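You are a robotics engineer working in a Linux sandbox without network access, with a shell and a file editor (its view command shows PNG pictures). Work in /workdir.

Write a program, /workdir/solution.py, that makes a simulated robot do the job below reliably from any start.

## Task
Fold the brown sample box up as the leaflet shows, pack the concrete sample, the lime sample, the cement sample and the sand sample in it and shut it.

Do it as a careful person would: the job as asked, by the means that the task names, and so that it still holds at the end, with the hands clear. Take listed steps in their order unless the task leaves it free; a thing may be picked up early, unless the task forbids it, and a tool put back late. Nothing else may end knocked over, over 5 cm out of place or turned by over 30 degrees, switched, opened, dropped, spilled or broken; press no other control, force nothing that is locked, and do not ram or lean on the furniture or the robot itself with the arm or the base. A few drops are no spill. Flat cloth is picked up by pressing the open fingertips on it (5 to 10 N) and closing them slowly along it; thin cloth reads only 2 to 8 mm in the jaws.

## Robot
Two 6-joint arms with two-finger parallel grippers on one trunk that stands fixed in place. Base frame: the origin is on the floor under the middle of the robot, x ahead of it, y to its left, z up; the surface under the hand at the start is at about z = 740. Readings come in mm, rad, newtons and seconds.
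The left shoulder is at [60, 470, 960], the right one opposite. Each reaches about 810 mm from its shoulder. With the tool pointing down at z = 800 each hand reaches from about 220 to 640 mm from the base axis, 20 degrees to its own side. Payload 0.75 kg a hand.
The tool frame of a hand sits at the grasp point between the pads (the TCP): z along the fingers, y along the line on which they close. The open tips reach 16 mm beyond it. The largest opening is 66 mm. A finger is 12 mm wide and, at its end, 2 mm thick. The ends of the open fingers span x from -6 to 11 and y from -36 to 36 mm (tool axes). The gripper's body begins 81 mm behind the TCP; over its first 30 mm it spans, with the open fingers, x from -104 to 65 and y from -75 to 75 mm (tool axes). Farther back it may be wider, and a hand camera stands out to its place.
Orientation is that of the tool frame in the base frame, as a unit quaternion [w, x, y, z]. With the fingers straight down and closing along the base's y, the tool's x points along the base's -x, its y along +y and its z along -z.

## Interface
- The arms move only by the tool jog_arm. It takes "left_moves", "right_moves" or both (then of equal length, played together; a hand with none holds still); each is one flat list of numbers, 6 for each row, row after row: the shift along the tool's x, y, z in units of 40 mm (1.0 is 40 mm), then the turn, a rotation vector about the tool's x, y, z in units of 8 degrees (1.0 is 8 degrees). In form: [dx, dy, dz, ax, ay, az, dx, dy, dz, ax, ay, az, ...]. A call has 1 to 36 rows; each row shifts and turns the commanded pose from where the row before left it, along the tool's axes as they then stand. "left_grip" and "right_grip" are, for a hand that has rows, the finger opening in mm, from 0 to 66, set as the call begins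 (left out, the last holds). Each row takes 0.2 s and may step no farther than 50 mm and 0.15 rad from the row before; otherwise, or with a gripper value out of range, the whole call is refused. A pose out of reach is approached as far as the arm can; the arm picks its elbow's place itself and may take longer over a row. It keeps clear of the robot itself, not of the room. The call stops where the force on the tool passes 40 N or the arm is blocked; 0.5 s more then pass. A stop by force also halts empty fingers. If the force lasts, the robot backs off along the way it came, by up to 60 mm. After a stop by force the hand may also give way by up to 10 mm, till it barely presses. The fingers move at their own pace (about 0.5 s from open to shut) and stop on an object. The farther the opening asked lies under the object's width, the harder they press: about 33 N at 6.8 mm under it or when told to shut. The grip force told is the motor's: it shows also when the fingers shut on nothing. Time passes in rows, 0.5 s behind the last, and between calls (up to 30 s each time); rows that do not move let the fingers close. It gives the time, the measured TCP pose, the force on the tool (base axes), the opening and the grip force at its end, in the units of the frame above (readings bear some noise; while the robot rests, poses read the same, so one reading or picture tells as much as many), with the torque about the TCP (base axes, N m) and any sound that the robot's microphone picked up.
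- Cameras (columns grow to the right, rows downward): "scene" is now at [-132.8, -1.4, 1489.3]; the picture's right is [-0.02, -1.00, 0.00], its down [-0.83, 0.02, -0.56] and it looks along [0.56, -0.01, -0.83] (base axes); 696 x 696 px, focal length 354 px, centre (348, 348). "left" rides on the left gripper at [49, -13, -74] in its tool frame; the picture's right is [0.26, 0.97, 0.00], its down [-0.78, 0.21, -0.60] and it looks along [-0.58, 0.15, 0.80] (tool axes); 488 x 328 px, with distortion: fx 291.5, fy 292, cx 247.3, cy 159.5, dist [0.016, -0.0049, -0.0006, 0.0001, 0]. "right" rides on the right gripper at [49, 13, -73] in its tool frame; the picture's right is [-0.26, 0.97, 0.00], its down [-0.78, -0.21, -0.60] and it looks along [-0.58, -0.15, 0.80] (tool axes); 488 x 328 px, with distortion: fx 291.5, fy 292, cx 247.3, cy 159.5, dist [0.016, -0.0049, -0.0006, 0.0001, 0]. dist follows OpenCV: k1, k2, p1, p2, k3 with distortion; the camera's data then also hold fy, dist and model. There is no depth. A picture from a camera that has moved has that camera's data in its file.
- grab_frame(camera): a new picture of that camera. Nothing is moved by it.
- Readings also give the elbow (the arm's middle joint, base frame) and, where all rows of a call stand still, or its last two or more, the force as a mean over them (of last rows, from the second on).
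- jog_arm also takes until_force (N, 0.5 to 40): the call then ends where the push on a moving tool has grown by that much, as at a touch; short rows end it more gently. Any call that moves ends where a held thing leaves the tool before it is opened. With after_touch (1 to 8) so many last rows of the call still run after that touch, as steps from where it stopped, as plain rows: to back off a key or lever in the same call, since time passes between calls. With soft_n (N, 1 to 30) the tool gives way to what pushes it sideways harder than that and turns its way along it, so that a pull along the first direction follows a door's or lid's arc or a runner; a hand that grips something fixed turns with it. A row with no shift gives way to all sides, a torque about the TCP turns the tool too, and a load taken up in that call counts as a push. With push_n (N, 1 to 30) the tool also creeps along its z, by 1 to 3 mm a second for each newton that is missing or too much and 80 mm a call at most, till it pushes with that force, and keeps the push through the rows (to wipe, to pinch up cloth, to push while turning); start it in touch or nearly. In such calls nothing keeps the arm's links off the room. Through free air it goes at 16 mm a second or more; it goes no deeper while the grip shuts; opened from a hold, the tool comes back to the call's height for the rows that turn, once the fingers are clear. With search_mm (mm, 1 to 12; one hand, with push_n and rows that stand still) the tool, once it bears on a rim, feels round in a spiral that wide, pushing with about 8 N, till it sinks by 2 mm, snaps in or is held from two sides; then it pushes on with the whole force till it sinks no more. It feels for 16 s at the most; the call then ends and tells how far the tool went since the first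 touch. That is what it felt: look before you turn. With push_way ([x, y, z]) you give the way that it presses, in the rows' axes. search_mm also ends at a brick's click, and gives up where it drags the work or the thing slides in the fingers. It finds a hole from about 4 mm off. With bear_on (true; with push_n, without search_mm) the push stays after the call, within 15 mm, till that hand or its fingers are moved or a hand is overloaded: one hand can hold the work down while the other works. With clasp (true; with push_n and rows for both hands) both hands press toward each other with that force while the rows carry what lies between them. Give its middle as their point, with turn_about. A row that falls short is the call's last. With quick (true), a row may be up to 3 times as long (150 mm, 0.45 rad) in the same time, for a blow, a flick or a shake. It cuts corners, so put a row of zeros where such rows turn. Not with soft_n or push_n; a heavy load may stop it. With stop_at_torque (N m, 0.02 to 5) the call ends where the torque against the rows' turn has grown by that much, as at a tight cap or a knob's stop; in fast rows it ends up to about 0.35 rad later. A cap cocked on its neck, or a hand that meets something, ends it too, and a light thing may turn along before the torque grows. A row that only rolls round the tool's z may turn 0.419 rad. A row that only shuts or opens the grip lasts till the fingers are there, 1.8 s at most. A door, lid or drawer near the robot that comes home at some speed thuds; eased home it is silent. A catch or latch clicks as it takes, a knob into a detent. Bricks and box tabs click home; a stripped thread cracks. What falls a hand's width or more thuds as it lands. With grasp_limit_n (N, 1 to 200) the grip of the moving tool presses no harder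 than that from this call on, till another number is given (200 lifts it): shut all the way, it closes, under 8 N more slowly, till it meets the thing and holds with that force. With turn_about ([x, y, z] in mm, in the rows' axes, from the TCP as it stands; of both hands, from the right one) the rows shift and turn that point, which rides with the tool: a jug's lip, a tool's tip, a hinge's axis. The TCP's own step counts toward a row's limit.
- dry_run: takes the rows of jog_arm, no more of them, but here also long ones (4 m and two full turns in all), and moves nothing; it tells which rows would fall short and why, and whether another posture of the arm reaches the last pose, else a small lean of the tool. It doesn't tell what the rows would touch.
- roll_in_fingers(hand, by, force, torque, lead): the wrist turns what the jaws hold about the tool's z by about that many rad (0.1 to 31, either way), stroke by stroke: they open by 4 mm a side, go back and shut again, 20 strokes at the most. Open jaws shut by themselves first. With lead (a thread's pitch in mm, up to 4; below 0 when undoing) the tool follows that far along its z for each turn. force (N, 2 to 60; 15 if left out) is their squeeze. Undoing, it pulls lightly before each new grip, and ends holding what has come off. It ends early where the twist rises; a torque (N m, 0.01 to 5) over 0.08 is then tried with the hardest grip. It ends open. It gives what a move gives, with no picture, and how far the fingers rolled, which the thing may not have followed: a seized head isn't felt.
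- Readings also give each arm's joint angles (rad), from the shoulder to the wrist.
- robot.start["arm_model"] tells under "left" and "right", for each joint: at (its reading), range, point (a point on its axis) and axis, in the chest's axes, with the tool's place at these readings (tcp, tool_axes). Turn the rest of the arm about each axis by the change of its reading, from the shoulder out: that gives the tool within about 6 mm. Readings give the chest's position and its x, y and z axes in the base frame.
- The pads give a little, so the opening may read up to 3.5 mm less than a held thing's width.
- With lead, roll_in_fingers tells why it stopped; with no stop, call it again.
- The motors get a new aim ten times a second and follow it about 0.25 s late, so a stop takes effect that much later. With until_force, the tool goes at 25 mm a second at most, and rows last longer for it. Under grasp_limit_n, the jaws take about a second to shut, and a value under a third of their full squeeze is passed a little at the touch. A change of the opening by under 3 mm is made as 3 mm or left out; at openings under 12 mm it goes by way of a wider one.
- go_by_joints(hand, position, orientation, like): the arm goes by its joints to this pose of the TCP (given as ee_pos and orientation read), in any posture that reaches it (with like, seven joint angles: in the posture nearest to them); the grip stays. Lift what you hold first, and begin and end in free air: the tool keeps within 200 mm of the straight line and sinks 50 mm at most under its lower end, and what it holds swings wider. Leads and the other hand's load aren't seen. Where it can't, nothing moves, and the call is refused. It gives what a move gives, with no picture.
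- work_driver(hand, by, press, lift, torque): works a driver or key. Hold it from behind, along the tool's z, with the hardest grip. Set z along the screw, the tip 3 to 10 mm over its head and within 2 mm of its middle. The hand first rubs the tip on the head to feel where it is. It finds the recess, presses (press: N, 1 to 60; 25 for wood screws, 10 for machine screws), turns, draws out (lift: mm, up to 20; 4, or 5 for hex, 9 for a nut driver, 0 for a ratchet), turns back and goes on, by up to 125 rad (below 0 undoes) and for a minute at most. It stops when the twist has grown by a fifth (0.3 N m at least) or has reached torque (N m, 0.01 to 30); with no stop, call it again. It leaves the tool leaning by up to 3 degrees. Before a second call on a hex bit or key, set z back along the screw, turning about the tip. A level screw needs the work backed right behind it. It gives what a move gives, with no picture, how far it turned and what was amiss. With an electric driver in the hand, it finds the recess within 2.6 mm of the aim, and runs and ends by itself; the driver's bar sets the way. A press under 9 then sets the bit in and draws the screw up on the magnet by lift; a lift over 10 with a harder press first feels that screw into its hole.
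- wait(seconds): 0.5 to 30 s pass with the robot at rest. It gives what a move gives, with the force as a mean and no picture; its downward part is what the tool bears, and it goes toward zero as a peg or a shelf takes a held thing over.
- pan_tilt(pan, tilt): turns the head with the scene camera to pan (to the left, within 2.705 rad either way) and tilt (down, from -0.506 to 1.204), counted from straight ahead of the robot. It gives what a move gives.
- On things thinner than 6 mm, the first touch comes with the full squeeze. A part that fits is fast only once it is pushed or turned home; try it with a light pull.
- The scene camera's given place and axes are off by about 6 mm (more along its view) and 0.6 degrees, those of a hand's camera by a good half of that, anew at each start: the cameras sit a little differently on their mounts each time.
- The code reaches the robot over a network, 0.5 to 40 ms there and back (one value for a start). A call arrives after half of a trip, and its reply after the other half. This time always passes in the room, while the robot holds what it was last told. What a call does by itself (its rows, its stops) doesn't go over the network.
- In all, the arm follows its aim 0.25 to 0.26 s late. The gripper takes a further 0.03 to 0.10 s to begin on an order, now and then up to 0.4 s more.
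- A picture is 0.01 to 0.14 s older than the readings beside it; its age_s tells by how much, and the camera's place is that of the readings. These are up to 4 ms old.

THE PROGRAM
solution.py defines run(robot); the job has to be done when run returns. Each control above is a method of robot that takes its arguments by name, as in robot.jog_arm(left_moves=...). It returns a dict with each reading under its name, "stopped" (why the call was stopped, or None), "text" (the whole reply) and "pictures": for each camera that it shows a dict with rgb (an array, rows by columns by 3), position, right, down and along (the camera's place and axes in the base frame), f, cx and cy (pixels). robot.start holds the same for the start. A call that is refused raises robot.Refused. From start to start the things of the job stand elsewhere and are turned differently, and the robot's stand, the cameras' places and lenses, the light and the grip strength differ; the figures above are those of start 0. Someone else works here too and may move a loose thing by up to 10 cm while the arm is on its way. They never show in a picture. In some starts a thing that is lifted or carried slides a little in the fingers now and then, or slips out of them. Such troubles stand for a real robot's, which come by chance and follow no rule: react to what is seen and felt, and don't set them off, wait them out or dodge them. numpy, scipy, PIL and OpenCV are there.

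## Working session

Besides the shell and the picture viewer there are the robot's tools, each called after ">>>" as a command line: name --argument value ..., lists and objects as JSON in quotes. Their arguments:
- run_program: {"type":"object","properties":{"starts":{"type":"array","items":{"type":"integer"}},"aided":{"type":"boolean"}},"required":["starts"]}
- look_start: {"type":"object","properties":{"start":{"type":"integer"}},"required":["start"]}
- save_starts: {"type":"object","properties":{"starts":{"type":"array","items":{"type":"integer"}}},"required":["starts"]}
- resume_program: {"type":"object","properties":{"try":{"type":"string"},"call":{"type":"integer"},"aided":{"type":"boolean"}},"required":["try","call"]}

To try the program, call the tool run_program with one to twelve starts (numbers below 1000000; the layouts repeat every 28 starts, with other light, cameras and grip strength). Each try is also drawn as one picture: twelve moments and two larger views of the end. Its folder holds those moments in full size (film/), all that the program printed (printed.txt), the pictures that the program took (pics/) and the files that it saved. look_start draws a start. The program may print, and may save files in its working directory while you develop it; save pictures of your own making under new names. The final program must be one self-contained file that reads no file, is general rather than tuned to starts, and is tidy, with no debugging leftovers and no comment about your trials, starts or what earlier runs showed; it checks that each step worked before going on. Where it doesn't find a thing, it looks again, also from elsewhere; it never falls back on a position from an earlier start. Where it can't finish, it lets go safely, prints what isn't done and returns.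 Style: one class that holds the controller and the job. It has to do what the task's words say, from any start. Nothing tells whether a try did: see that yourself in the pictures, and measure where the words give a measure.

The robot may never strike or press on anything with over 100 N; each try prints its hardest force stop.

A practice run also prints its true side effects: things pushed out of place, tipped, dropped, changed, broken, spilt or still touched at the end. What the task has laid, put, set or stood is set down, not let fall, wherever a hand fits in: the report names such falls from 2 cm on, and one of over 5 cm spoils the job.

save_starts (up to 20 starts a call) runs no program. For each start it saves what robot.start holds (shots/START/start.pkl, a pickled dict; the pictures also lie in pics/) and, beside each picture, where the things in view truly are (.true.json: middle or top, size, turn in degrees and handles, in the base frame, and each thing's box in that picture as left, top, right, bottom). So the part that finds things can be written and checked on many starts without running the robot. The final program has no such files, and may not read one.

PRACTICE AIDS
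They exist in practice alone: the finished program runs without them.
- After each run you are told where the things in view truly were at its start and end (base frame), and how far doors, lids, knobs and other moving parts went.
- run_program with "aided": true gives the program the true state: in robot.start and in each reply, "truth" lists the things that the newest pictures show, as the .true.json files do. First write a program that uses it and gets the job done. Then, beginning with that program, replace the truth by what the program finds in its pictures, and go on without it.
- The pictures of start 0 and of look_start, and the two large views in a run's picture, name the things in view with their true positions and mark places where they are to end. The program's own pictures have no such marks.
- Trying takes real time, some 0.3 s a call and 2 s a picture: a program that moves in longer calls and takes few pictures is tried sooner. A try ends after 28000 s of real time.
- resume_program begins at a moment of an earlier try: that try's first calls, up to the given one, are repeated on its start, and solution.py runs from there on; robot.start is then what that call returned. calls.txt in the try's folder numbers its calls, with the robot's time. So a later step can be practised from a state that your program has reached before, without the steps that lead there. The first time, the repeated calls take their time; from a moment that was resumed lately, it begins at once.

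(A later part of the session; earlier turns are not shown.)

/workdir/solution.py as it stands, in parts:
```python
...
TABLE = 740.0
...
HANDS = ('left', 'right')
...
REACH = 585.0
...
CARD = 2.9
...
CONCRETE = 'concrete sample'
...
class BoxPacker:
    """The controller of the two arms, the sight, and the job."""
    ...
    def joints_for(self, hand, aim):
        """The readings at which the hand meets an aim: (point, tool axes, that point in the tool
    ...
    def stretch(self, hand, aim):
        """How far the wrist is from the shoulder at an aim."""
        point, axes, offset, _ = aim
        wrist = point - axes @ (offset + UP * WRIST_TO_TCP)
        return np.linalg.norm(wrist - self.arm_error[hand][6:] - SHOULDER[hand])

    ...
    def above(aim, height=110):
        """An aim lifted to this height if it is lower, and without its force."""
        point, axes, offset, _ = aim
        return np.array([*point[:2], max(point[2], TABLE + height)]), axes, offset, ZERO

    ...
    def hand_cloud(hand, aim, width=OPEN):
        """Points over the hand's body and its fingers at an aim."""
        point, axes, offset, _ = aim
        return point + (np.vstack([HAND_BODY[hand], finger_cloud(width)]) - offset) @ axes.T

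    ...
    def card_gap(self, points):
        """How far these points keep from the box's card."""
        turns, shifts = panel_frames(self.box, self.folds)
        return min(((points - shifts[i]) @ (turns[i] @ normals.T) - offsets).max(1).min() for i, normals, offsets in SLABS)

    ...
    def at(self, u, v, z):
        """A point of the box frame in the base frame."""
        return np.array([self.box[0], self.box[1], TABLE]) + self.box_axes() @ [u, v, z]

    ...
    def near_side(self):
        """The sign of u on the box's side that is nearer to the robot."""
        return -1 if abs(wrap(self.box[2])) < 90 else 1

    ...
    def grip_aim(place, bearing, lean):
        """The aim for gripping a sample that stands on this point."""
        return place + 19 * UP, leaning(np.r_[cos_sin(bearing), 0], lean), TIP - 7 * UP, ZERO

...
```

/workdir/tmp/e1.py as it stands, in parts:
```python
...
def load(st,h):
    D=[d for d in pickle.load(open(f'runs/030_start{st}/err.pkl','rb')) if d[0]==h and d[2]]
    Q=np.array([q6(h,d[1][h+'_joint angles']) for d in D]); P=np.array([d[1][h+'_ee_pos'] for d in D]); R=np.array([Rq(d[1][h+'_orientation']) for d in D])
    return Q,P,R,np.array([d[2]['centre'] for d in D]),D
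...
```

```bash
cd /workdir && cat src/c_sight.py src/d_find.py; cat tr.sh st.sh v.sh tmp/show.py tmp/ears2.py tmp/ed.py 2>/dev/null; cat ed.py
```

```text
    # ---------------------------------------------------------------- sight

    @staticmethod
    def axes_of(picture):
        axes = np.column_stack([picture['right'], picture['down'], picture['along']])
        return Rotation.from_matrix(axes).as_matrix()

    def look(self, camera):
        reply = self.robot.grab_frame(camera=camera)
        self.note(reply)
        return self.view_of(camera, reply['pictures'][camera])

    def view_of(self, camera, picture):
        """A picture made ready for measuring: undistorted, its colours set against the table's."""
        focal = np.array([picture['f'], picture.get('fy', picture['f'])])
        centre = np.array([picture['cx'], picture['cy']])
        rgb = np.asarray(picture['rgb'], np.float32)
        if 'dist' in picture:
            matrix = np.array([[focal[0], 0, centre[0]], [0, focal[1], centre[1]], [0, 0, 1]])
            rgb = cv2.undistort(rgb, matrix, np.array(picture['dist'], float))
        view = {'camera': camera, 'focal': focal, 'centre': centre,
                'q': self.read_joints(camera) if camera in HANDS else None,
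                'told': (np.array(picture['position'], float), self.axes_of(picture))}
        view = self.placed(view)
        if camera not in self.table_colour:
            grid = table_grid(np.arange(330, 530, 6), np.arange(-480, 480, 6))
            colours = sample(cv2.blur(rgb, (3, 3)), project(view, grid)).reshape(-1, 3)
            colours = colours[colours[:, 1] > .72 * np.nanpercentile(colours[:, 1], 80)]
            hue = colours[:, 0] / colours[:, 2]
            self.table_colour[camera] = np.median(colours[hue < np.percentile(hue, 5) * 1.15], 0)
        view['rgb'] = rgb = cv2.GaussianBlur(rgb, (0, 0), .7) / self.table_colour[camera]
        red, green, blue = cv2.split(cv2.blur(rgb, (3, 3)) + .01)
        other = ((green < .66) & (red < 1.2 * blue)) | (red > 1.45 * green) | (green > 1.6 * blue)
        other = cv2.dilate(other.astype(np.uint8), np.ones((3, 3) if camera == 'scene' else (7, 7)))
        view['card'] = np.where(other, np.nan, (rgb[..., 0] - rgb[..., 2]) / .35).astype(np.float32)
        return view

    def placed(self, view, arm_error=None, camera_error=None):
        """The view with its camera where it truly is."""
        camera = view['camera']
        error = self.camera_error[camera] if camera_error is None else camera_error
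        eye, axes = view['told']
        if camera in HANDS:
            read_tcp, read_axes = arm_links(camera, view['q'])[:2]
            tcp, true_axes = self.true_pose(camera, view['q'], arm_error)
            change = true_axes @ read_axes.T
            eye, axes = tcp + change @ (eye - read_tcp), change @ axes
        return {**view, 'eye': eye + axes @ error[:3], 'axes': axes @ spin(error[3:])}

    @staticmethod
    def match_outline(view, frames, radius):
        """Pair points of the box's silhouette with the card's edge, sought `radius` pixels to either
        side. Gives the points' places in RIM, the edge's pixels, its normals, and how many were sought."""
        points = on_panels(frames, RIM_PANEL, RIM[:, :3])
        pixels = project(view, points)
        index = np.flatnonzero(np.isfinite(sample(view['card'], pixels)))
        if len(index) == 0:
            return index, np.zeros((0, 2)), np.zeros((0, 2)), 0
        ahead = on_panels(frames, RIM_PANEL[index], RIM[index, :3] + RIM[index, 3:])
        pixels = pixels[index]
        normals = (project(view, ahead) - pixels) @ np.array([[0, 1], [-1, 0]])
        normals /= np.linalg.norm(normals, axis=1)[:, None] + 1e-9
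        broad = np.maximum(2.5, 4 * view['focal'][0] / np.linalg.norm(points[index] - view['eye'], axis=1))
        sides = [shows_card(view, frames, pixels + normals * np.reshape(reach, (-1, 1)))
                 for reach in (-broad, -.05, .05, broad)]
        edge = (sides[0] == sides[1]) & (sides[1] != sides[2]) & (sides[2] == sides[3])
        if not edge.any():
            return index[:0], np.zeros((0, 2)), np.zeros((0, 2)), 0
        index, pixels = index[edge], pixels[edge]
        normals = normals[edge] * np.where(sides[1][edge], 1, -1)[:, None]
        steps = np.arange(-radius - 2.5, radius + 2.6, .5)
        profile = sample(view['card'], pixels[:, None] + normals[:, None] * steps[:, None])
        drop = profile[:, :-10] + profile[:, 2:-8] - profile[:, 8:-2] - profile[:, 10:]
        steps, sought = steps[5:-5], np.isfinite(drop[:, drop.shape[1] // 2]).sum()
        best = np.nan_to_num(drop * (1 - .3 * abs(steps) / radius)).argmax(1)
        window = np.clip(best[:, None] + np.arange(11), 0, profile.shape[1] - 1)
        cut = np.take_along_axis(profile, window, 1)
        inside, outside = cut[:, :2].mean(1), cut[:, -2:].mean(1)
        found = (inside - outside > .35) & (outside < .5) & np.isfinite(cut).all(1)
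        share = (cut[found] - outside[found, None]) / (inside - outside)[found, None]
        shift = steps[best[found]] + .5 * (np.clip(share, 0, 1)[:, 1:-1].sum(1) - 4.5)
        return index[found], pixels[found] + normals[found] * shift[:, None], normals[found], sought

    def fit(self, model, start, mean, spread, radii):
        """Fit the numbers x so that the box's silhouette lies on the card's edges. model(x) gives
        pairs of a view and panel frames. Returns x, its spread, and each view's share of edges met."""
        def misses(x):
            return [((project(view, on_panels(frames, RIM_PANEL[index], RIM[index, :3])) - pixels)
                     * normals).sum(1) for (view, frames), (index, pixels, normals, _) in zip(model(x), matches)]

        def residuals(scaled):
            miss = np.concatenate(misses(mean + scaled * spread))
            soft = max(.7, radius / 6)
            return np.r_[np.sign(miss) * np.sqrt(np.log1p((miss / soft) ** 2)) * .5, scaled]

        x = np.array(start, float)
        for radius in radii:
            matches = [self.match_outline(view, frames, radius * (.4 if view['camera'] == 'scene' else 1) + 1)
                       for view, frames in model(x)]
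            result = least_squares(residuals, (x - mean) / spread, max_nfev=6, ftol=1e-3)
            x = mean + result.x * spread
        doubt = spread * np.sqrt(np.diag(np.linalg.inv(result.jac.T @ result.jac)))
        return x, doubt, [(abs(miss) < 1.5).sum() / max(match[3], 30) for miss, match in zip(misses(x), matches)]

    def track(self, views, free=(), shift=4., radii=(12, 6, 3)):
        """Update the box's pose, and the angles of the folds named in `free`, from these views.
        Returns the share of the silhouette that the best of the views confirms."""
        def model(x):
            frames = panel_frames(x[:3], {**self.folds, **dict(zip(free, x[3:]))})
            return [(view, frames) for view in views]

        start = np.r_[self.box, [self.folds.get(name, 0) for name in free]]
        x, _, shares = self.fit(model, start, start, np.r_[shift, shift, shift / 2, [10] * len(free)], radii)
        self.box = x[:3]
        self.folds.update(zip(free, x[3:]))
        return max(shares)

    def find_blank(self, view):
        """Seek the flat blank all over the table. Returns how well it was found."""
        cell = 4.
        xs, ys = np.arange(40, 880, cell), np.arange(-660, 660, cell)
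        card = np.nan_to_num(np.clip(sample(view['card'], project(view, table_grid(xs, ys))), 0, 1) - .5)
        ticks = np.arange(-64, 65) * cell
        flat = np.zeros((len(ticks),) * 2, np.float32)
        for panel in PANELS.values():
            for outline in panel[3]:
                corners = (np.array(outline) - [0, 60])[:, ::-1] / cell + 64
                cv2.fillConvexPoly(flat, np.round(corners * 16).astype(np.int32), 1, shift=4)
        pattern = 2 * flat - cv2.dilate(flat, np.ones((15, 15)))
        found = []
        for yaw in range(0, 360, 4):
            turned = cv2.warpAffine(pattern, cv2.getRotationMatrix2D((64, 64), yaw, 1), flat.shape)
            _, score, _, (j, i) = cv2.minMaxLoc(cv2.matchTemplate(card, turned, cv2.TM_CCORR))
            found.append((score, *(np.array([xs[i + 64], ys[j + 64]]) - 60 * cos_sin(yaw + 90)), yaw))
        first = max(found)
        second = max(f for f in found if abs(wrap(f[3] - first[3])) > 90)
        self.folds, tried = {}, []
        for _, x, y, yaw in (first, second):
            self.box = np.array([x, y, wrap(yaw)], float)
            tried.append((self.track([view], shift=15, radii=(15, 8, 4, 3)), tuple(self.box)))
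        share, box = max(tried)
        self.box = np.array(box)
        return share

    def find_surroundings(self, view):
        """The table's near edge, and the line on which the leaflet stands."""
        xs, ys = np.arange(170, 950, 3.), np.arange(-560, 560, 4.)
        colours = np.nan_to_num(sample(view['rgb'], project(view, table_grid(xs, ys))))
        light = colours.min(2)
        rise = np.median(light[3:] - light[:-3], 1)
        self.table_edge = xs[np.flatnonzero((abs(rise) > .05) & (xs[3:] < 380)).max(initial=0)]
        white = (light > 1.15) & (xs > 450)[:, None]
        labels, count = ndimage.label(white)
        sheet = labels == 1 + np.argmax(np.bincount(labels.ravel(), minlength=2)[1:])
        columns = np.flatnonzero(sheet.any(0))
        if len(columns) < 50:
            raise RuntimeError('the leaflet is not in view')
        foot = np.c_[xs[sheet.argmax(0)[columns]], ys[columns]]
        lines = [(a, unit(b - a)) for a in foot[::4] for b in foot[::4] if b[1] > a[1] + 120]
        foot = max((foot[abs((foot - a) @ [way[1], -way[0]]) < 7] for a, way in lines), key=len)
        slope, offset = np.polyfit(foot[:, 1], foot[:, 0], 1)
        ends = np.array([[slope * y + offset, y, TABLE] for y in foot[[0, -1], 1]])
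        self.leaflet = ends.mean(0), unit(ends[1] - ends[0]), np.linalg.norm(ends[1] - ends[0]) / 2 + 10

    def find_sample(self, view, name, near=None, span=130):
        """Seek a sample all over the table, or near a place. Gives (x, y, yaw), or None."""
        cell, margin = 3. if near is None else 1.5, 66
        xs, ys = ((np.arange(150, 820, cell), np.arange(-680, 680, cell)) if near is None else
                  [c + np.arange(-span - margin, span + margin, cell) for c in near[:2]])
        grid = table_grid(xs, ys, BLOCK[2] if name == CONCRETE else JAR_HEIGHT - JAR_LID / 2)
        red, green, blue = cv2.split(sample(view['rgb'], project(view, grid)) + .01)
        half = int(margin / cell)
        x, y = np.mgrid[-half:half + 1, -half:half + 1] * cell
        sight = grid[len(xs) // 2, len(ys) // 2] - view['eye']
        if name == CONCRETE:
            plain = (green > .55) & (red < 1.3 * blue) & (red > .85 * blue) & (green < 1.25 * blue)
            light = np.uint8(np.clip(np.where(plain, green, np.median(np.r_[green[plain], 1])) * 128, 0, 255))
            light = cv2.morphologyEx(np.where(plain, light / cv2.medianBlur(light, int(130 / cell) | 1), .9),
                                     cv2.MORPH_CLOSE, np.ones((int(9 / cell) | 1,) * 2))
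            feature = 5 * (np.clip(light, 1, 1.2) if view['camera'] == 'scene' else np.clip(light, .8, 1.3))
            foot = sight[:2] * BLOCK[2] / (sight[2] - BLOCK[2])
            patterns = {yaw: self.block_patterns(x, y, yaw, foot) for yaw in range(0, 180, 12 if near is None else 4)}
        else:
            feature = np.nan_to_num(np.clip(LID_COLOURS[name](red, green, blue), 0, 1))
            skirt = sight[:2] / sight[2] * JAR_LID
            rim = np.min([np.hypot(x - skirt[0] * t, y - skirt[1] * t) for t in np.linspace(-.5, .5, 5)], 0) - JAR_RADIUS
            inside, outside = (rim < 0) & (rim > -14), (rim >= 0) & (rim < 9)
            patterns = {0: [inside / inside.sum() - outside / outside.sum()]}
        free = self.leaflet_gap(table_grid(xs, ys).reshape(-1, 3)).reshape(feature.shape) > 25
        free &= (xs > self.table_edge)[:, None]
        found = []
        for yaw, parts in patterns.items():
            scores = np.array([cv2.matchTemplate(np.float32(feature), np.float32(part), cv2.TM_CCORR) for part in parts])
            _, score, _, (j, i) = cv2.minMaxLoc((scores.min(0) + scores.mean(0)) / 2 * free[half:-half, half:-half])
            found.append((score, xs[i + half], ys[j + half], yaw))
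        self.score = max(found)[0]
        return np.array(max(found)[1:]) if max(found)[0] > (.5 if name == CONCRETE and view['camera'] == 'scene' else .33) else None

    @staticmethod
    def block_patterns(x, y, yaw, foot):
        """For each edge of the block's light top, weights that set it against the table beyond
        the side faces, which reach as far as `foot` in the picture."""
        ways = np.array([cos_sin(yaw + 90 * k) for k in range(4)])
        beyond = np.array([(np.stack([x, y], -1) - foot * t) @ ways.T - BLOCK[[0, 1, 0, 1]] / 2
                           for t in np.linspace(0, 1, 5)])
        top, outline, edge = beyond[0].max(2), beyond.max(3).min(0), beyond[0].argmax(2)
        bands = [((top < 0) & (top > -9) & (edge == k), (outline >= 0) & (outline < 7) & (edge == k)) for k in range(4)]
        return [inside / inside.sum() - outside / max(outside.sum(), 1) for inside, outside in bands]

    def viewing_aim(self, hand, target, bearing, elevation, distance, roll=0):
        """The aim at which the hand's camera looks at a target from this bearing and elevation."""
        back = np.r_[cos_sin(bearing) * cos_sin(elevation)[0], cos_sin(elevation)[1]]
        right = unit(np.cross(UP, back))
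        camera = turn(back, roll) @ np.column_stack([right, np.cross(-back, right), -back]) @ turn(U, -9)
        axes = camera @ self.mount[hand][1].T
        return target + back * distance + axes @ (TIP - self.mount[hand][0]), axes, TIP, ZERO

    def bearing(self, hand, point):
        """The direction, in degrees, from a point to the hand's shoulder."""
        return np.degrees(np.arctan2(*(SHOULDER[hand] - point)[1::-1]))

    def survey_aims(self, hand, count=8):
        """Aims from which the hand sees the blank, as unlike each other as can be."""
        aims = []
        for v, bearing, elevation, distance, roll in np.ndindex(2, 5, 4, 3, 3):
            target = self.at(0, 150 * v - 20, 0)
            aim = self.viewing_aim(hand, target, self.bearing(hand, target) + 25 * (bearing - 2),
                                   28 + 14 * elevation, 230 + 55 * distance, 35 * (roll - 1))
            q = self.joints_for(hand, aim)
            if (q is not None and q[4] > .4 and abs(q[3]) < 1.2 and abs(q[5]) < 2.4
                    and 85 < aim[0][2] - TABLE < 200 and self.stretch(hand, aim) < REACH
                    and self.clearance(hand, aim) > 60):
                aims.append((q, aim))
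        if len(aims) < count:
            raise RuntimeError(f'the {hand} hand has no view of the blank')
        joints, chosen = np.array([q for q, _ in aims]), [0]
        while len(chosen) < count:
            chosen.append(np.linalg.norm(joints[:, None] - joints[chosen], axis=2).min(1).argmax())
        route, q = [], self.joints[hand]
        while chosen:
            nearest = min(chosen, key=lambda i: abs(joints[i] - q).max())
            chosen.remove(nearest)
            route.append(aims[nearest][1])
            q = joints[nearest]
        return route

    def calibrate(self):
        """Find how far the readings of the arms and cameras are off, from views of the flat blank."""
        self.park(*HANDS)
        self.note(self.robot.pan_tilt(pan=0., tilt=.95))
        scenes, views = [], []
        for hand in HANDS:
            for _ in range(3):
                scene = self.see_blank()
                before, seen = self.box.copy(), []
                self.find_surroundings(scene)
                for aim in self.survey_aims(hand):
                    self.travel({hand: aim}, {hand: OPEN}, height=80)
                    self.wait(.5)
                    seen.append(self.look(hand))
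                self.park(hand)
                self.see_blank()
                if np.linalg.norm(self.box - before) < 2:
                    break
            scenes.append(before)
            views.append([scene] + seen)
        self.adjust(scenes, views)
        self.find_surroundings(self.look('scene'))
        self.front_hand, self.lid_hand = HANDS[::self.near_side()]

    def adjust(self, boxes, views):
        """Fit the errors of both arms and all cameras, and the blank's pose, to both hands' views."""
        def model(x):
            arms, cameras = dict(zip(HANDS, x[6:24].reshape(2, 9))), dict(zip(CAMERA_SPREAD, x[24:].reshape(3, 6)))
            frames = [panel_frames(pose, {}) for pose in x[:6].reshape(2, 3)]
            return [(self.placed(view, arms.get(view['camera']), cameras[view['camera']]), frame)
                    for frame, series in zip(frames, views) for view in series]

        spread = np.r_[[30, 30, 5] * 2, ARM_SPREAD, ARM_SPREAD, np.ravel(list(CAMERA_SPREAD.values()))]
        mean = np.r_[np.ravel(boxes), np.zeros(36)]
        x, self.doubt, shares = self.fit(model, mean, mean, spread, (60, 45, 30, 20, 12, 6, 3, 3))
        self.shares = shares
        if min(np.median(part) for part in np.array_split(shares, 2)) < .6:
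            raise RuntimeError('the views of the blank do not agree')
        self.box = x[3:6]
        self.arm_error = dict(zip(HANDS, x[6:24].reshape(2, 9)))
        self.camera_error = dict(zip(CAMERA_SPREAD, x[24:].reshape(3, 6)))
        for hand in HANDS:
            self.aimed[hand] = (*self.true_pose(hand), ZERO, ZERO)

    def see_blank(self):
        for _ in range(3):
            view = self.look('scene')
            if self.find_blank(view) > .45:
                return view
        raise RuntimeError('the flat box is not in view')

    def box_axes(self):
        return turn(UP, self.box[2])

    def at(self, u, v, z):
        """A point of the box frame in the base frame."""
        return np.array([self.box[0], self.box[1], TABLE]) + self.box_axes() @ [u, v, z]

#!/bin/bash
# tr.sh RUN: troubles per start
cd /workdir; for d in runs/$1_start*; do echo "## $d: $(grep '=== stage' $d/log.txt | tail -1)"; awk '/=== stage/{s=$3} /TROUBLE/{print s": "$0}' $d/log.txt | sed "s/TROUBLE //; s/RuntimeError//; s/ (the readings.*//; s/; the commanded.*//; s/ < /</g" | cut -c1-170; done
#!/bin/bash
# st.sh RUN START STAGE: that stage's log
cd /workdir; sed 's/  */ /g' runs/$1_start$2/log.txt | awk -v k=$3 '/=== stage/{p=($3==k)} p' | sed 's/; the commanded.*//; s/ (the readings.*//' | cut -c1-${W:-150}
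#!/bin/bash
# v.sh RUN_start [exclude-regex]: compact log
cd /workdir; sed 's/  */ /g' runs/$1/log.txt | grep -v "^track \['scene'\] [01]\.[0-9]* \[[^]]*\] *$" | grep -v "${2:-carry\|slide_box\|lift_off\|let_go}" | sed 's/; the commanded.*//; s/ (the readings.*//' | cut -c1-${W:-140}
"""show.py RUN lo hi [cam]: montage of the program's pictures taken between calls lo and hi"""
import sys,pickle,cv2,numpy as np
P=[p for p in pickle.load(open(f'/workdir/runs/{sys.argv[1]}/pics.pkl','rb')) if int(sys.argv[2])<=p[3]<=int(sys.argv[3]) and (len(sys.argv)<5 or p[0] in sys.argv[4] or (sys.argv[4]=='hand' and p[0]!='scene'))]
ims=[]
for c,p,r,n,box,folds,T in P[-6:]:
    im=np.ascontiguousarray(p['rgb'][...,::-1]); im=cv2.resize(im[230:394,226:470],(488,328),interpolation=cv2.INTER_CUBIC) if c=='scene' else im.copy()
    cv2.putText(im,f'{n} {c}',(4,16),0,.5,(0,0,255),1); ims.append(im)
while len(ims)%3 and len(ims)>3: ims.append(0*ims[0])
cv2.imwrite('/workdir/tmp/m.png',np.vstack([np.hstack(ims[i:i+3]) for i in range(0,len(ims),3)])); print([p[3] for p in P])
import pickle,cv2,numpy as np,sys
G={}; exec(open('/workdir/solution.py').read(),G); globals().update({k:v for k,v in G.items() if not k.startswith('__')})
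ims=[]
for run in sys.argv[1:]:
    S=pickle.load(open(f'runs/{run}/states.pkl','rb')); P=pickle.load(open(f'runs/{run}/pics.pkl','rb'))
    for stage,kind in ((3,'front ear'),(4,'back ear')):
        if stage not in S: continue
        s=BoxPacker.__new__(BoxPacker); s.__dict__.update(pickle.loads(S[stage][1]))
        for c,p,r,n,box,folds,T in [p for p in P if S[stage][0]<p[3]<=S.get(stage+1,[9999])[0] and p[0]!='scene'][-2:]:
            s.reading=r; s.box=box; s.folds=folds; v=s.view_of(c,p); sides=[('side',1),('side',-1)]
            s.track([v],sides); A=[s.ear_angle(v,(kind,k)) for k in (1,-1)]; t=[round(T[f'{x} {kind}']['now']) for x in ('right','left')]
            bad=max(abs(np.subtract(A,np.maximum(t,0))))>14
            if bad:
                print(run,n,kind,A,t,[round(s.folds[x]) for x in sides],[round(T[f'{x} side']['now']) for x in ('right','left')])
                im=np.ascontiguousarray(p['rgb'][...,::-1]).copy()
                top=np.isin(RIM_PANEL,[list(PANELS).index((kind,k)) for k in (1,-1)])&(abs(RIM[:,0])>124)
                for x,y in project(v,on_panels(panel_frames(s.box,{**s.folds,(kind,1):t[0],(kind,-1):t[1]}),RIM_PANEL[top],RIM[top,:3])): cv2.circle(im,(int(x),int(y)),0,(0,0,255),-1)
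                ims.append(im)
if ims: cv2.imwrite('tmp/m.png',np.hstack(ims[::2][:3]))
def edit(p,*pairs):
    p='/workdir/'+p; s=open(p).read()
    for a,b in pairs:
        if a not in s: print('MISSING',p,a[:80]); continue
        s=s.replace(a,b)
    open(p,'w').write(s)
def between(p,a,b,new):
    p='/workdir/'+p; s=open(p).read(); i=s.index(a); j=s.index(b,i) if b else len(s)
    open(p,'w').write(s[:i]+new+s[j:])
```

```bash
cd /workdir && cat mock.py tmp/reachmap.py; ls runs | tail -20; nproc
```

```text
"""offline stand-in: perfect arms, flat-colour pictures of what the program believes"""
import sys,pickle,json,glob,os,io,contextlib
os.chdir('/workdir/tmp'); G={}; exec(open('/workdir/solution.py').read(),G); globals().update({k:v for k,v in G.items() if not k.startswith('__')})
def truth(n):
    T={}
    for f in glob.glob(f'/workdir/shots/{n}/pics/*.true.json'):
        t=json.load(open(f)); t=t if isinstance(t,list) else t['things']; T.update({x['name']:x for x in t})
    return T
class Mock:
    class Refused(Exception): pass
    def __init__(s,n):
        s.start=pickle.load(open(f'/workdir/shots/{n}/start.pkl','rb')); s.T=truth(n); s.t=0; s.b=None; s.n=n
        s.r={k:v for k,v in s.start.items() if k not in('pictures','arm_model')}; s.r['text']=''
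        b=G['BoxPacker'](s); s.pose=dict(b.commanded); s.mount=b.mount; s.calls=0
    def reply(s):
        for h,(p,R) in s.pose.items():
            q=arm_joints(h,p,R); assert q is not None,('unreach',h,p); k=-SIDE[h]; x,y,z,w=Rotation.from_matrix(R).as_quat()
            s.r.update({h+'_ee_pos':list(p),h+'_orientation':[w,x,y,z],h+'_joint angles':[k*q[0],q[1],0,q[2],k*q[3],q[4],k*q[5]]})
        s.r['clock']=s.t; s.calls+=1; return dict(s.r)
    def jog_arm(s,**k):
        for h in HANDS:
            if h+'_moves' not in k: assert h+'_grip' not in k; continue
            M=np.reshape(k[h+'_moves'],(-1,6)); assert len(M)<=36; p,R=s.pose[h]
            for m in M:
                assert np.linalg.norm(m[:3])*40<=50 and np.radians(np.linalg.norm(m[3:])*8)<=.15
                p=p+R@m[:3]*40; R=R@spin(np.radians(m[3:]*8))
            s.pose[h]=p,R
            if h+'_grip' in k: assert 0<=k[h+'_grip']<=66; s.r[h+'_width']=max(k[h+'_grip'],getattr(s,'held',0))
        s.t+=len(M)*.2+.5; return s.reply()
    def wait(s,seconds): assert .5<=seconds<=30; s.t+=seconds; return s.reply()
    def pan_tilt(s,pan,tilt): return s.reply()
    def go_by_joints(s,hand,position,orientation,like=None):
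        w,x,y,z=orientation; s.pose[hand]=np.array(position),Rotation.from_quat([x,y,z,w]).as_matrix(); return s.reply()
    def grab_frame(s,camera):
        c=dict(s.start['pictures'][camera])
        if camera!='scene':
            p,R=s.pose[camera]; c['position']=p+R@s.mount[camera][0]; A=R@s.mount[camera][1]; c.update(right=A[:,0],down=A[:,1],along=A[:,2]); c.pop('dist',0)
        v=dict(eye=c['position'],axes=G['BoxPacker'].axes_of(c),focal=np.array([c['f'],c.get('fy',c['f'])]),centre=np.array([c['cx'],c['cy']])-.5)
        H,W=c['rgb'].shape[:2]; px=np.stack(np.meshgrid(np.arange(W),np.arange(H)),-1).reshape(-1,2).astype(float); t=s.T['brown sample box']
        im=np.full((H*W,3),140,np.uint8); P=on_level(v,px,0); im[(P[:,0]>640)&(P[:,0]<1100)&(abs(P[:,1])<210)]=200
        im[shows_card(v,panel_frames([*t['centre'][:2],t['yaw']],{}),px)]=(155,135,108); c['rgb']=im.reshape(H,W,3)
        return {'pictures':{camera:c},'text':'','stopped':None}
def blind(M):
    D=G['Dev']; T=M.T; t=T['brown sample box']; pos={k:np.array([*T[k]['centre'][:2],T[k]['yaw']%180]) for k in SAMPLES if k in T}
    for k in SAMPLES: pos.setdefault(k,np.array([560.,400*(-1 if k[0]=='c' else 1),0]))
    def cal(s):
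        s.box=np.array([*t['centre'][:2],t['yaw']]); s.shares=[1]; s.front_hand,s.lid_hand=HANDS[::s.near_side()]
        e,l=EDGE.get(M.n,225),{1:535,3:590,9:580,2:620,22:630}.get(M.n,650); s.table_edge=e; s.leaflet=(np.array([l,0,740.]),V,220); s.park(*HANDS)
    D.calibrate=cal; D.confirm_box=lambda s,*a:None; D.see_front=lambda s,v:s.folds.update(zip(FRONT,[(0,48,0),(44,48,0),(90,90,90)][next(M.k)])); M.k=iter(range(3)); D.see_flap=lambda s:s.folds.update({"back wall":12,"lid":2,"flap":55*("flap" in s.folds)}); D.ear_angle=lambda s,*a:88; D.see_lid=lambda s,v:s.folds.update({'lid':s.folds.get('lid',0),'back wall':max(s.folds.get('back wall',0),12)}); D.note=lambda s,r:(G['BoxPacker'].note(s,r),setattr(s,'clicks',2)); D.look=lambda s,c:{'camera':c}; D.track=lambda s,*a,**k:1; D.measure=lambda s,*a,**k:1
    D.point_of=lambda s,h:s.aimed[h][0]; D.make_up=lambda s,h:None
    D.find_sample=lambda s,v,k,*a,**kw:s.samples.get(k,pos[k]).copy()
    oc=G['BoxPacker'].carry
    def carry(s,h,k,*a): M.held=39 if k==CONCRETE else 45.5; oc(s,h,k,*a); M.held=0
    D.carry=carry; of=G['BoxPacker'].command_for
    def cf(s,h,a):
        s.at_=getattr(s,'at_',{}); s.at_[h]=a; s.n_=getattr(s,'n_',0)+1
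        if s.leaflet and s.n_%3==0 and len(s.at_)==2:
            w={x:M.r[x+'_width'] for x in HANDS}; c=s.clearance(h,a,w[h]); P={x:s.at_[x][0]+(np.vstack([HAND_BODY[x],finger_cloud(w[x])])-s.at_[x][2])@s.at_[x][1].T for x in HANDS}
            d=cKDTree(P['left']).query(P['right'])[0].min() if np.linalg.norm(s.at_['left'][0]-s.at_['right'][0])<350 else 999
            key=f'{s.stage}{s.tag}'
            q=s.joints_for(h,a)
            if q is not None and (q[4]<.2 or abs(q[3])>1.6): M.warn[key+' q4']=f'{q[4]:.2f}/{q[3]:.1f}'
            if c<10: M.warn[key+' room']=min(M.warn.get(key+' room',99),round(c))
            if d<10: M.warn[key+' hands']=min(M.warn.get(key+' hands',99),round(d))
        return of(s,h,a)
    D.command_for=cf; M.warn={}; return M
from scipy.spatial import cKDTree
EDGE={5:265,10:275,13:322,15:280,16:258,18:255,20:236,21:254,23:280,25:255,26:277}
G['log']=lambda *a:G['LOG'].append(' '.join(str(x) for x in a))
if __name__=='__main__':
    for n in map(int,sys.argv[1:]):
        G['LOG'].clear(); M=blind(Mock(n)); G['run'](M); print(n,f't={M.t:.0f}',M.warn,'\n'.join(G['LOG'][-int(os.environ.get('N',12)):]))
import pickle,numpy as np,sys
G={}; exec(open('/workdir/solution.py').read(),G); globals().update({k:v for k,v in G.items() if not k.startswith('__')})
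S=pickle.load(open('runs/065_start10/states.pkl','rb'))
s=BoxPacker.__new__(BoxPacker); s.__dict__.update(pickle.loads(S[10][1])); print(s.box,s.samples[CONCRETE],s.folds['back wall'],s.folds['lid'])
hand=s.lid_hand
for x in (375,395,415,435):
    for y in (35,50,65,80):
        s.box=np.array([x,y,180.]); o=[]
        for name,u,v in ((CONCRETE,37,27),('cement sample',-40,33)):
            for lean in range(-24,49,8):
                ok=[]
                for b in (range(0,360,180) if name==CONCRETE else range(0,360,15)):
                    aim=s.grip_aim(s.at(u*s.near_side(),v,CARD),b,lean); q=s.joints_for(hand,aim)
                    if q is not None and abs(q[5])<2.7 and q[4]>.3 and s.stretch(hand,s.above(aim))<REACH-10: ok.append(s.card_gap(s.hand_cloud(hand,aim,52)))
                if ok: o.append(f'{lean}:{max(ok):.0f}')
            o.append('|')
        print(x,y,*o)
058_start13
058_start2
058_start21
058_start23
058_start5
058_start7
059_start7
060_start7
061_start7
062_start7
063_start7
064_start7
065_start0
065_start10
065_start13
065_start2
065_start21
065_start23
065_start5
065_start7
2
```

```bash
cd /workdir && ./tr.sh 065; for s in 2 5 0; do for k in 1 2; do ./st.sh 065 $s $k | grep "lead\|wait" | tail -7; echo; done; done
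```

```text
## runs/065_start0: === stage 12 after call 710
1: carry<set_aside<clear_space<bring_box<fold_side ('the lime sample is not in the fingers')
## runs/065_start10: === stage 10 after call 591
5: fold_front ('the front wall has not come up')
10: plan_carry<carry<pack ('the concrete sample is out of reach')
10: plan_carry<carry<pack ('the concrete sample is out of reach')
10: plan_carry<carry<pack ('the concrete sample is out of reach')
## runs/065_start13: === stage 9 after call 508
9: raise_back_wall ('the back wall has not come up')
9: locate_box<slide_box<bring_box<raise_back_wall ('the box is not where it can be made out')
9: locate_box<bring_box<raise_back_wall ('the box is not where it can be made out')
## runs/065_start2: === stage 4 after call 304
3: settle<come_down<fold_ear<fold_ears<<lambda> ('stopped in row 1 (right hand): the force on the tool passed its limit at 40 N
4: fold_ears<<lambda> ('an ear has sprung back')
4: fold_ears<<lambda> ('an ear has sprung back')
4: fold_ears<<lambda> ('an ear has sprung back')
## runs/065_start21: === stage 12 after call 729
## runs/065_start23: === stage 4 after call 258
4: fold_ears<<lambda> ('an ear has sprung back')
4: fold_ears<<lambda> ('an ear has sprung back')
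4: fold_ears<<lambda> ('an ear has sprung back')
## runs/065_start5: === stage 12 after call 832
1: carry<set_aside<clear_space<bring_box<fold_side ('the concrete sample is not in the fingers')
3: fold_ears<<lambda> ('an ear has sprung back')
## runs/065_start7: === stage 12 after call 692
[280] lead r(-84,-2,31)e(1,-2,-1)F(-2,8,-4) S-=110 
[281] lead r(-75,-3,32)e(3,-3,2)F(-5,1,2) S-=125 
[282] lead r(-71,-3,29)e(3,-3,1)F(-4,1,4) S-=134 
[283] lead r(-69,-2,28)e(3,-2,2)F(-4,-1,9) S-=138 BE-=-5 FE-=-5 
[283] lead r(-68,-3,26)e(2,-3,2)F(-5,-4,11) S-=140 BE-=-11 FE-=-11 
wait30 S-=144 BE-=-22 FE-=-22 
wait30 box(405,-66,3.0,t0) BE-=-23 FE-=-23 

[417] lead r(73,1,26)e(2,1,0)F(1,-1,4) S+=136 BE+=-3 FE+=-3 
[417] lead r(72,1,25)e(2,1,1)F(4,1,5) box(401,-66,1.0,t0) S+=137 BE+=-5 FE+=-5 
[418] lead r(72,0,25)e(3,0,2)F(12,7,7) S+=139 BE+=-9 FE+=-9 
[419] lead r(70,0,23)e(3,0,2)F(9,5,8) S+=142 BE+=-15 FE+=-15 
[419] lead r(70,0,23)e(3,0,3)F(12,6,12) S+=144 BE+=-20 FE+=-20 
wait30 box(400,-67,1.0,t0) S+=158 BE+=-71 FE+=-71 
wait30 BE+=-72 FE+=-72 

[304] lead r(-70,-1,25)e(1,-1,-1)F(-2,-2,5) S-=135 BE-=-1 FE-=-1 
[305] lead r(-70,-1,23)e(0,-1,0)F(-2,0,8) S-=136 BE-=-2 FE-=-2 
[306] lead r(-69,-1,23)e(0,-1,0)F(-2,0,10) S-=138 BE-=-5 FE-=-5 
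[307] lead r(-69,1,22)e(-1,1,1)F(-8,-9,9) S-=139 BE-=-8 FE-=-8 
[307] lead r(-68,1,21)e(-2,1,1)F(-9,-13,13) box(421,-63,0.0,t0) S-=141 BE-=-13 FE-=-13 
wait30 box(421,-62,-1.0,t0) S-=145 BE-=-25 FE-=-25 
wait30 box(422,-61,-1.0,t0) 

[482] lead r(71,3,26)e(0,3,1)F(-6,-5,5) BE+=-2 FE+=-2 
[483] lead r(71,3,26)e(1,3,2)F(-2,0,6) S+=136 
[484] lead r(70,1,24)e(1,1,1)F(8,9,7) S+=139 BE+=-7 FE+=-7 
[484] lead r(69,0,22)e(2,0,1)F(10,9,10) S+=141 FE+=-14 BE+=-14 
[485] lead r(69,0,21)e(2,0,1)F(11,9,13) S+=143 FE+=-18 BE+=-18 
wait30 S+=150 FE+=-41 BE+=-41 
wait30 S+=153 FE+=-54 BE+=-54 

[271] lead r(-70,-1,28)e(4,-1,1)F(-1,2,6) S-=132 
[272] lead r(-70,-1,26)e(2,-1,1)F(-1,1,6) S-=135 
[272] lead r(-72,0,23)e(-2,0,-1)F(-2,-1,9) BE-=-2 FE-=-2 
[273] lead r(-71,0,22)e(-3,0,0)F(-4,-2,10) S-=138 BE-=-5 FE-=-5 
[274] lead r(-69,0,21)e(-2,0,-1)F(-9,-12,12) S-=140 BE-=-11 FE-=-11 
wait30 box(401,-63,0.0,t0) S-=144 BE-=-22 FE-=-22 
wait30 box(401,-62,0.0,t0) 

[407] lead r(70,2,26)e(-2,2,1)F(-6,-3,6) 
[408] lead r(70,1,25)e(0,1,1)F(4,5,6) S+=135 BE+=-1 FE+=-1 
[409] lead r(69,2,25)e(1,2,2)F(3,4,8) S+=137 BE+=-4 FE+=-4 
[410] lead r(70,0,23)e(3,0,1)F(7,5,10) S+=139 BE+=-8 FE+=-8 
[410] lead r(69,-1,21)e(3,-1,1)F(9,7,11) S+=142 BE+=-14 FE+=-14 
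wait30 box(400,-64,-1.0,t0) S+=146 BE+=-27 FE+=-27 
wait30 
```

```bash
cd /workdir && cat > tmp/t1.py <<'EOF'
import pickle,numpy as np,sys
G={}; exec(open('/workdir/solution.py').read(),G); globals().update({k:v for k,v in G.items() if not k.startswith('__')})
S=pickle.load(open('runs/065_start10/states.pkl','rb'))
s=BoxPacker.__new__(BoxPacker); s.__dict__.update(pickle.loads(S[10][1])); print(s.box,s.samples,s.folds['back wall'],s.folds['lid'])
P=pickle.load(open('runs/065_start10/pics.pkl','rb')); print([(p[0],p[3]) for p in P if p[3]>S[10][0]])
for hand in HANDS:
  for lean in range(-24,49,8):
    o=[]
    for place,bs in ((np.r_[s.samples[CONCRETE][:2],TABLE],s.samples[CONCRETE][2]+np.array([0,180])),(s.at(37*s.near_side(),27,CARD),s.box[2]+np.array([0,180]))):
        for b in bs:
            aim=s.grip_aim(place,b,lean); q=s.joints_for(hand,aim)
            o.append(f'{b:.0f}:'+('none' if q is None else f'q4={q[4]:.2f},q5={q[5]:.2f}')+f',r={s.stretch(hand,s.above(aim)):.0f}')
    if hand==s.lid_hand: print(lean,*o)
EOF
python3 tmp/t1.py; ./st.sh 065 10 10 | head -20
```

```text
[ 391.8   79.2 -180.7] {'concrete sample': array([ 528. , -306.5,   16. ]), 'lime sample': array([415.5, 427. ,   0. ]), 'cement sample': array([ 600., -383.,    0.]), 'sand sample': array([589.5, 416.5,   0. ])} 32.28611950394906 22.604523584031206
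[('scene', 592), ('scene', 593), ('scene', 594), ('scene', 595), ('scene', 596)]
-24 16:q4=0.24,q5=-3.02,r=414 196:q4=1.64,q5=0.00,r=585 -181:none,r=649 -1:q4=1.02,q5=-1.77,r=567
-16 16:none,r=442 196:q4=1.39,q5=0.00,r=560 -181:none,r=635 -1:q4=1.10,q5=-1.91,r=578
-8 16:none,r=471 196:q4=1.16,q5=0.01,r=533 -181:none,r=621 -1:q4=1.21,q5=-2.02,r=591
0 16:none,r=500 196:q4=0.93,q5=0.01,r=505 -181:q4=1.40,q5=1.03,r=607 -1:q4=1.37,q5=-2.11,r=604
8 16:none,r=528 196:q4=0.71,q5=0.03,r=476 -181:q4=1.23,q5=1.11,r=593 -1:none,r=618
16 16:none,r=556 196:q4=0.49,q5=0.05,r=447 -181:q4=1.11,q5=1.22,r=580 -1:none,r=632
24 16:none,r=581 196:q4=0.26,q5=0.11,r=419 -181:q4=1.03,q5=1.36,r=569 -1:none,r=646
32 16:none,r=605 196:q4=0.04,q5=0.57,r=391 -181:q4=0.98,q5=1.52,r=558 -1:none,r=660
40 16:none,r=627 196:q4=0.15,q5=2.89,r=365 -181:q4=0.97,q5=1.68,r=549 -1:none,r=673
48 16:none,r=647 196:q4=0.39,q5=3.02,r=341 -181:q4=1.00,q5=1.84,r=542 -1:none,r=685
=== stage 10 after call 591
track ['scene'] 0.97 [ 391.5 79.2 -180.6] 
TROUBLE plan_carry < carry < pack RuntimeError('the concrete sample is out of reach')
track ['scene'] 0.97 [ 391.6 79.1 -180.7] 
track ['scene'] 0.97 [ 391.6 79.1 -180.6] back wall=32 lid=23 
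track ['scene'] 0.97 [ 391.6 79.1 -180.6] 
track ['scene'] 0.97 [ 391.5 79.2 -180.6] 
TROUBLE plan_carry < carry < pack RuntimeError('the concrete sample is out of reach')
track ['scene'] 0.96 [ 391.6 79.2 -180.7] 
track ['scene'] 0.95 [ 391.6 79.3 -180.7] back wall=32 lid=22 
track ['scene'] 0.95 [ 391.6 79.2 -180.7] 
track ['scene'] 0.96 [ 391.6 79.2 -180.7] 
TROUBLE plan_carry < carry < pack RuntimeError('the concrete sample is out of reach')
GAVE UP the concrete sample is out of reach
```

```bash
cd /workdir && cat > tmp/t1.py <<'EOF'
import pickle,numpy as np,sys
G={}; exec(open('/workdir/solution.py').read(),G); globals().update({k:v for k,v in G.items() if not k.startswith('__')})
S=pickle.load(open('runs/065_start10/states.pkl','rb'))
s=BoxPacker.__new__(BoxPacker); s.__dict__.update(pickle.loads(S[10][1])); s.folds.update({'back wall':38,'lid':18})
for x in (380,400,420):
    for y in (0,15,30):
        s.box=np.array([x,y,180.]); print(x,y)
        for hand,vs in ((s.lid_hand,(27,33)),(s.front_hand,(-21,-23))):
          o=[]
          for name,u,v in ((CONCRETE,37,vs[0]),('cement sample',-40,vs[1])):
            for lean in range(-8,41,8):
                ok=[]
                for b in (range(0,360,180) if name==CONCRETE else range(0,360,15)):
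                    aim=s.grip_aim(s.at(u*s.near_side(),v,CARD),b,lean); q=s.joints_for(hand,aim)
                    if q is not None and abs(q[5])<2.7 and q[4]>.3 and s.stretch(hand,s.above(aim))<REACH-10: ok.append(s.card_gap(s.hand_cloud(hand,aim,52)))
                if ok: o.append(f'{lean}:{max(ok):.0f}')
            o.append('|')
          print('   ','L' if hand==s.lid_hand else 'F',*o)
EOF
python3 tmp/t1.py
```

```text
380 0
    L -8:0 0:-1 8:0 16:1 24:-0 32:-0 40:-1 | -8:11 0:12 8:11 16:11 24:10 32:10 40:10 |
    F -8:4 0:4 8:4 16:3 24:1 32:-0 40:-1 | -8:11 8:11 16:10 24:6 32:7 40:9 |
380 15
    L -8:0 0:-1 8:0 16:1 24:-0 32:-0 40:-1 | -8:5 8:11 16:8 24:10 32:10 40:10 |
    F -8:4 0:4 8:4 16:3 24:1 32:-0 40:-1 | -8:11 0:12 8:11 16:10 24:6 32:7 40:9 |
380 30
    L -8:0 0:-1 8:0 16:-1 24:-0 32:-0 40:-1 | -8:0 8:9 16:8 24:4 32:4 40:4 |
    F -8:4 0:4 8:4 16:3 24:1 32:-0 40:-1 | -8:11 0:12 8:11 16:10 24:10 32:10 40:9 |
400 0
    L -8:0 0:-1 8:0 16:1 24:-0 32:-0 40:-1 | -8:5 8:11 16:8 24:10 32:10 40:10 |
    F -8:4 0:4 8:4 16:3 24:1 32:-0 40:-1 | -8:11 8:11 16:10 24:5 32:5 40:6 |
400 15
    L -8:0 0:-1 8:0 16:-1 24:-0 32:-0 40:-1 | -8:0 8:4 16:8 24:4 32:4 40:4 |
    F -8:4 0:4 8:4 16:3 24:1 32:-0 40:-1 | -8:11 8:11 16:10 24:6 32:7 40:9 |
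400 30
    L -8:-1 0:-1 8:-1 16:-1 24:-0 32:-0 40:-1 | 16:5 24:2 32:4 40:4 |
    F -8:4 0:4 8:4 16:3 24:1 32:-0 40:-1 | -8:11 0:12 8:11 16:10 24:6 32:7 40:9 |
420 0
    L -8:0 0:-1 8:0 16:-1 24:-0 32:-0 40:-1 | -8:0 8:4 16:8 24:4 32:4 40:4 |
    F -8:4 0:4 8:4 16:3 24:1 32:-0 40:-1 | 16:10 24:5 32:5 40:6 |
420 15
    L -8:-1 0:-1 8:-1 16:-1 24:-0 32:-0 40:-1 | 16:5 24:4 32:4 40:4 |
    F -8:4 0:4 8:4 16:3 24:1 32:-0 40:-1 | -8:11 8:8 16:10 24:5 32:5 40:9 |
420 30
    L -8:-1 8:-1 16:-1 24:-0 32:-0 40:-1 | 16:1 24:2 32:1 40:4 |
    F -8:4 0:4 8:4 16:3 24:1 32:-0 40:-1 | -8:11 8:11 16:10 24:6 32:7 40:9 |
```

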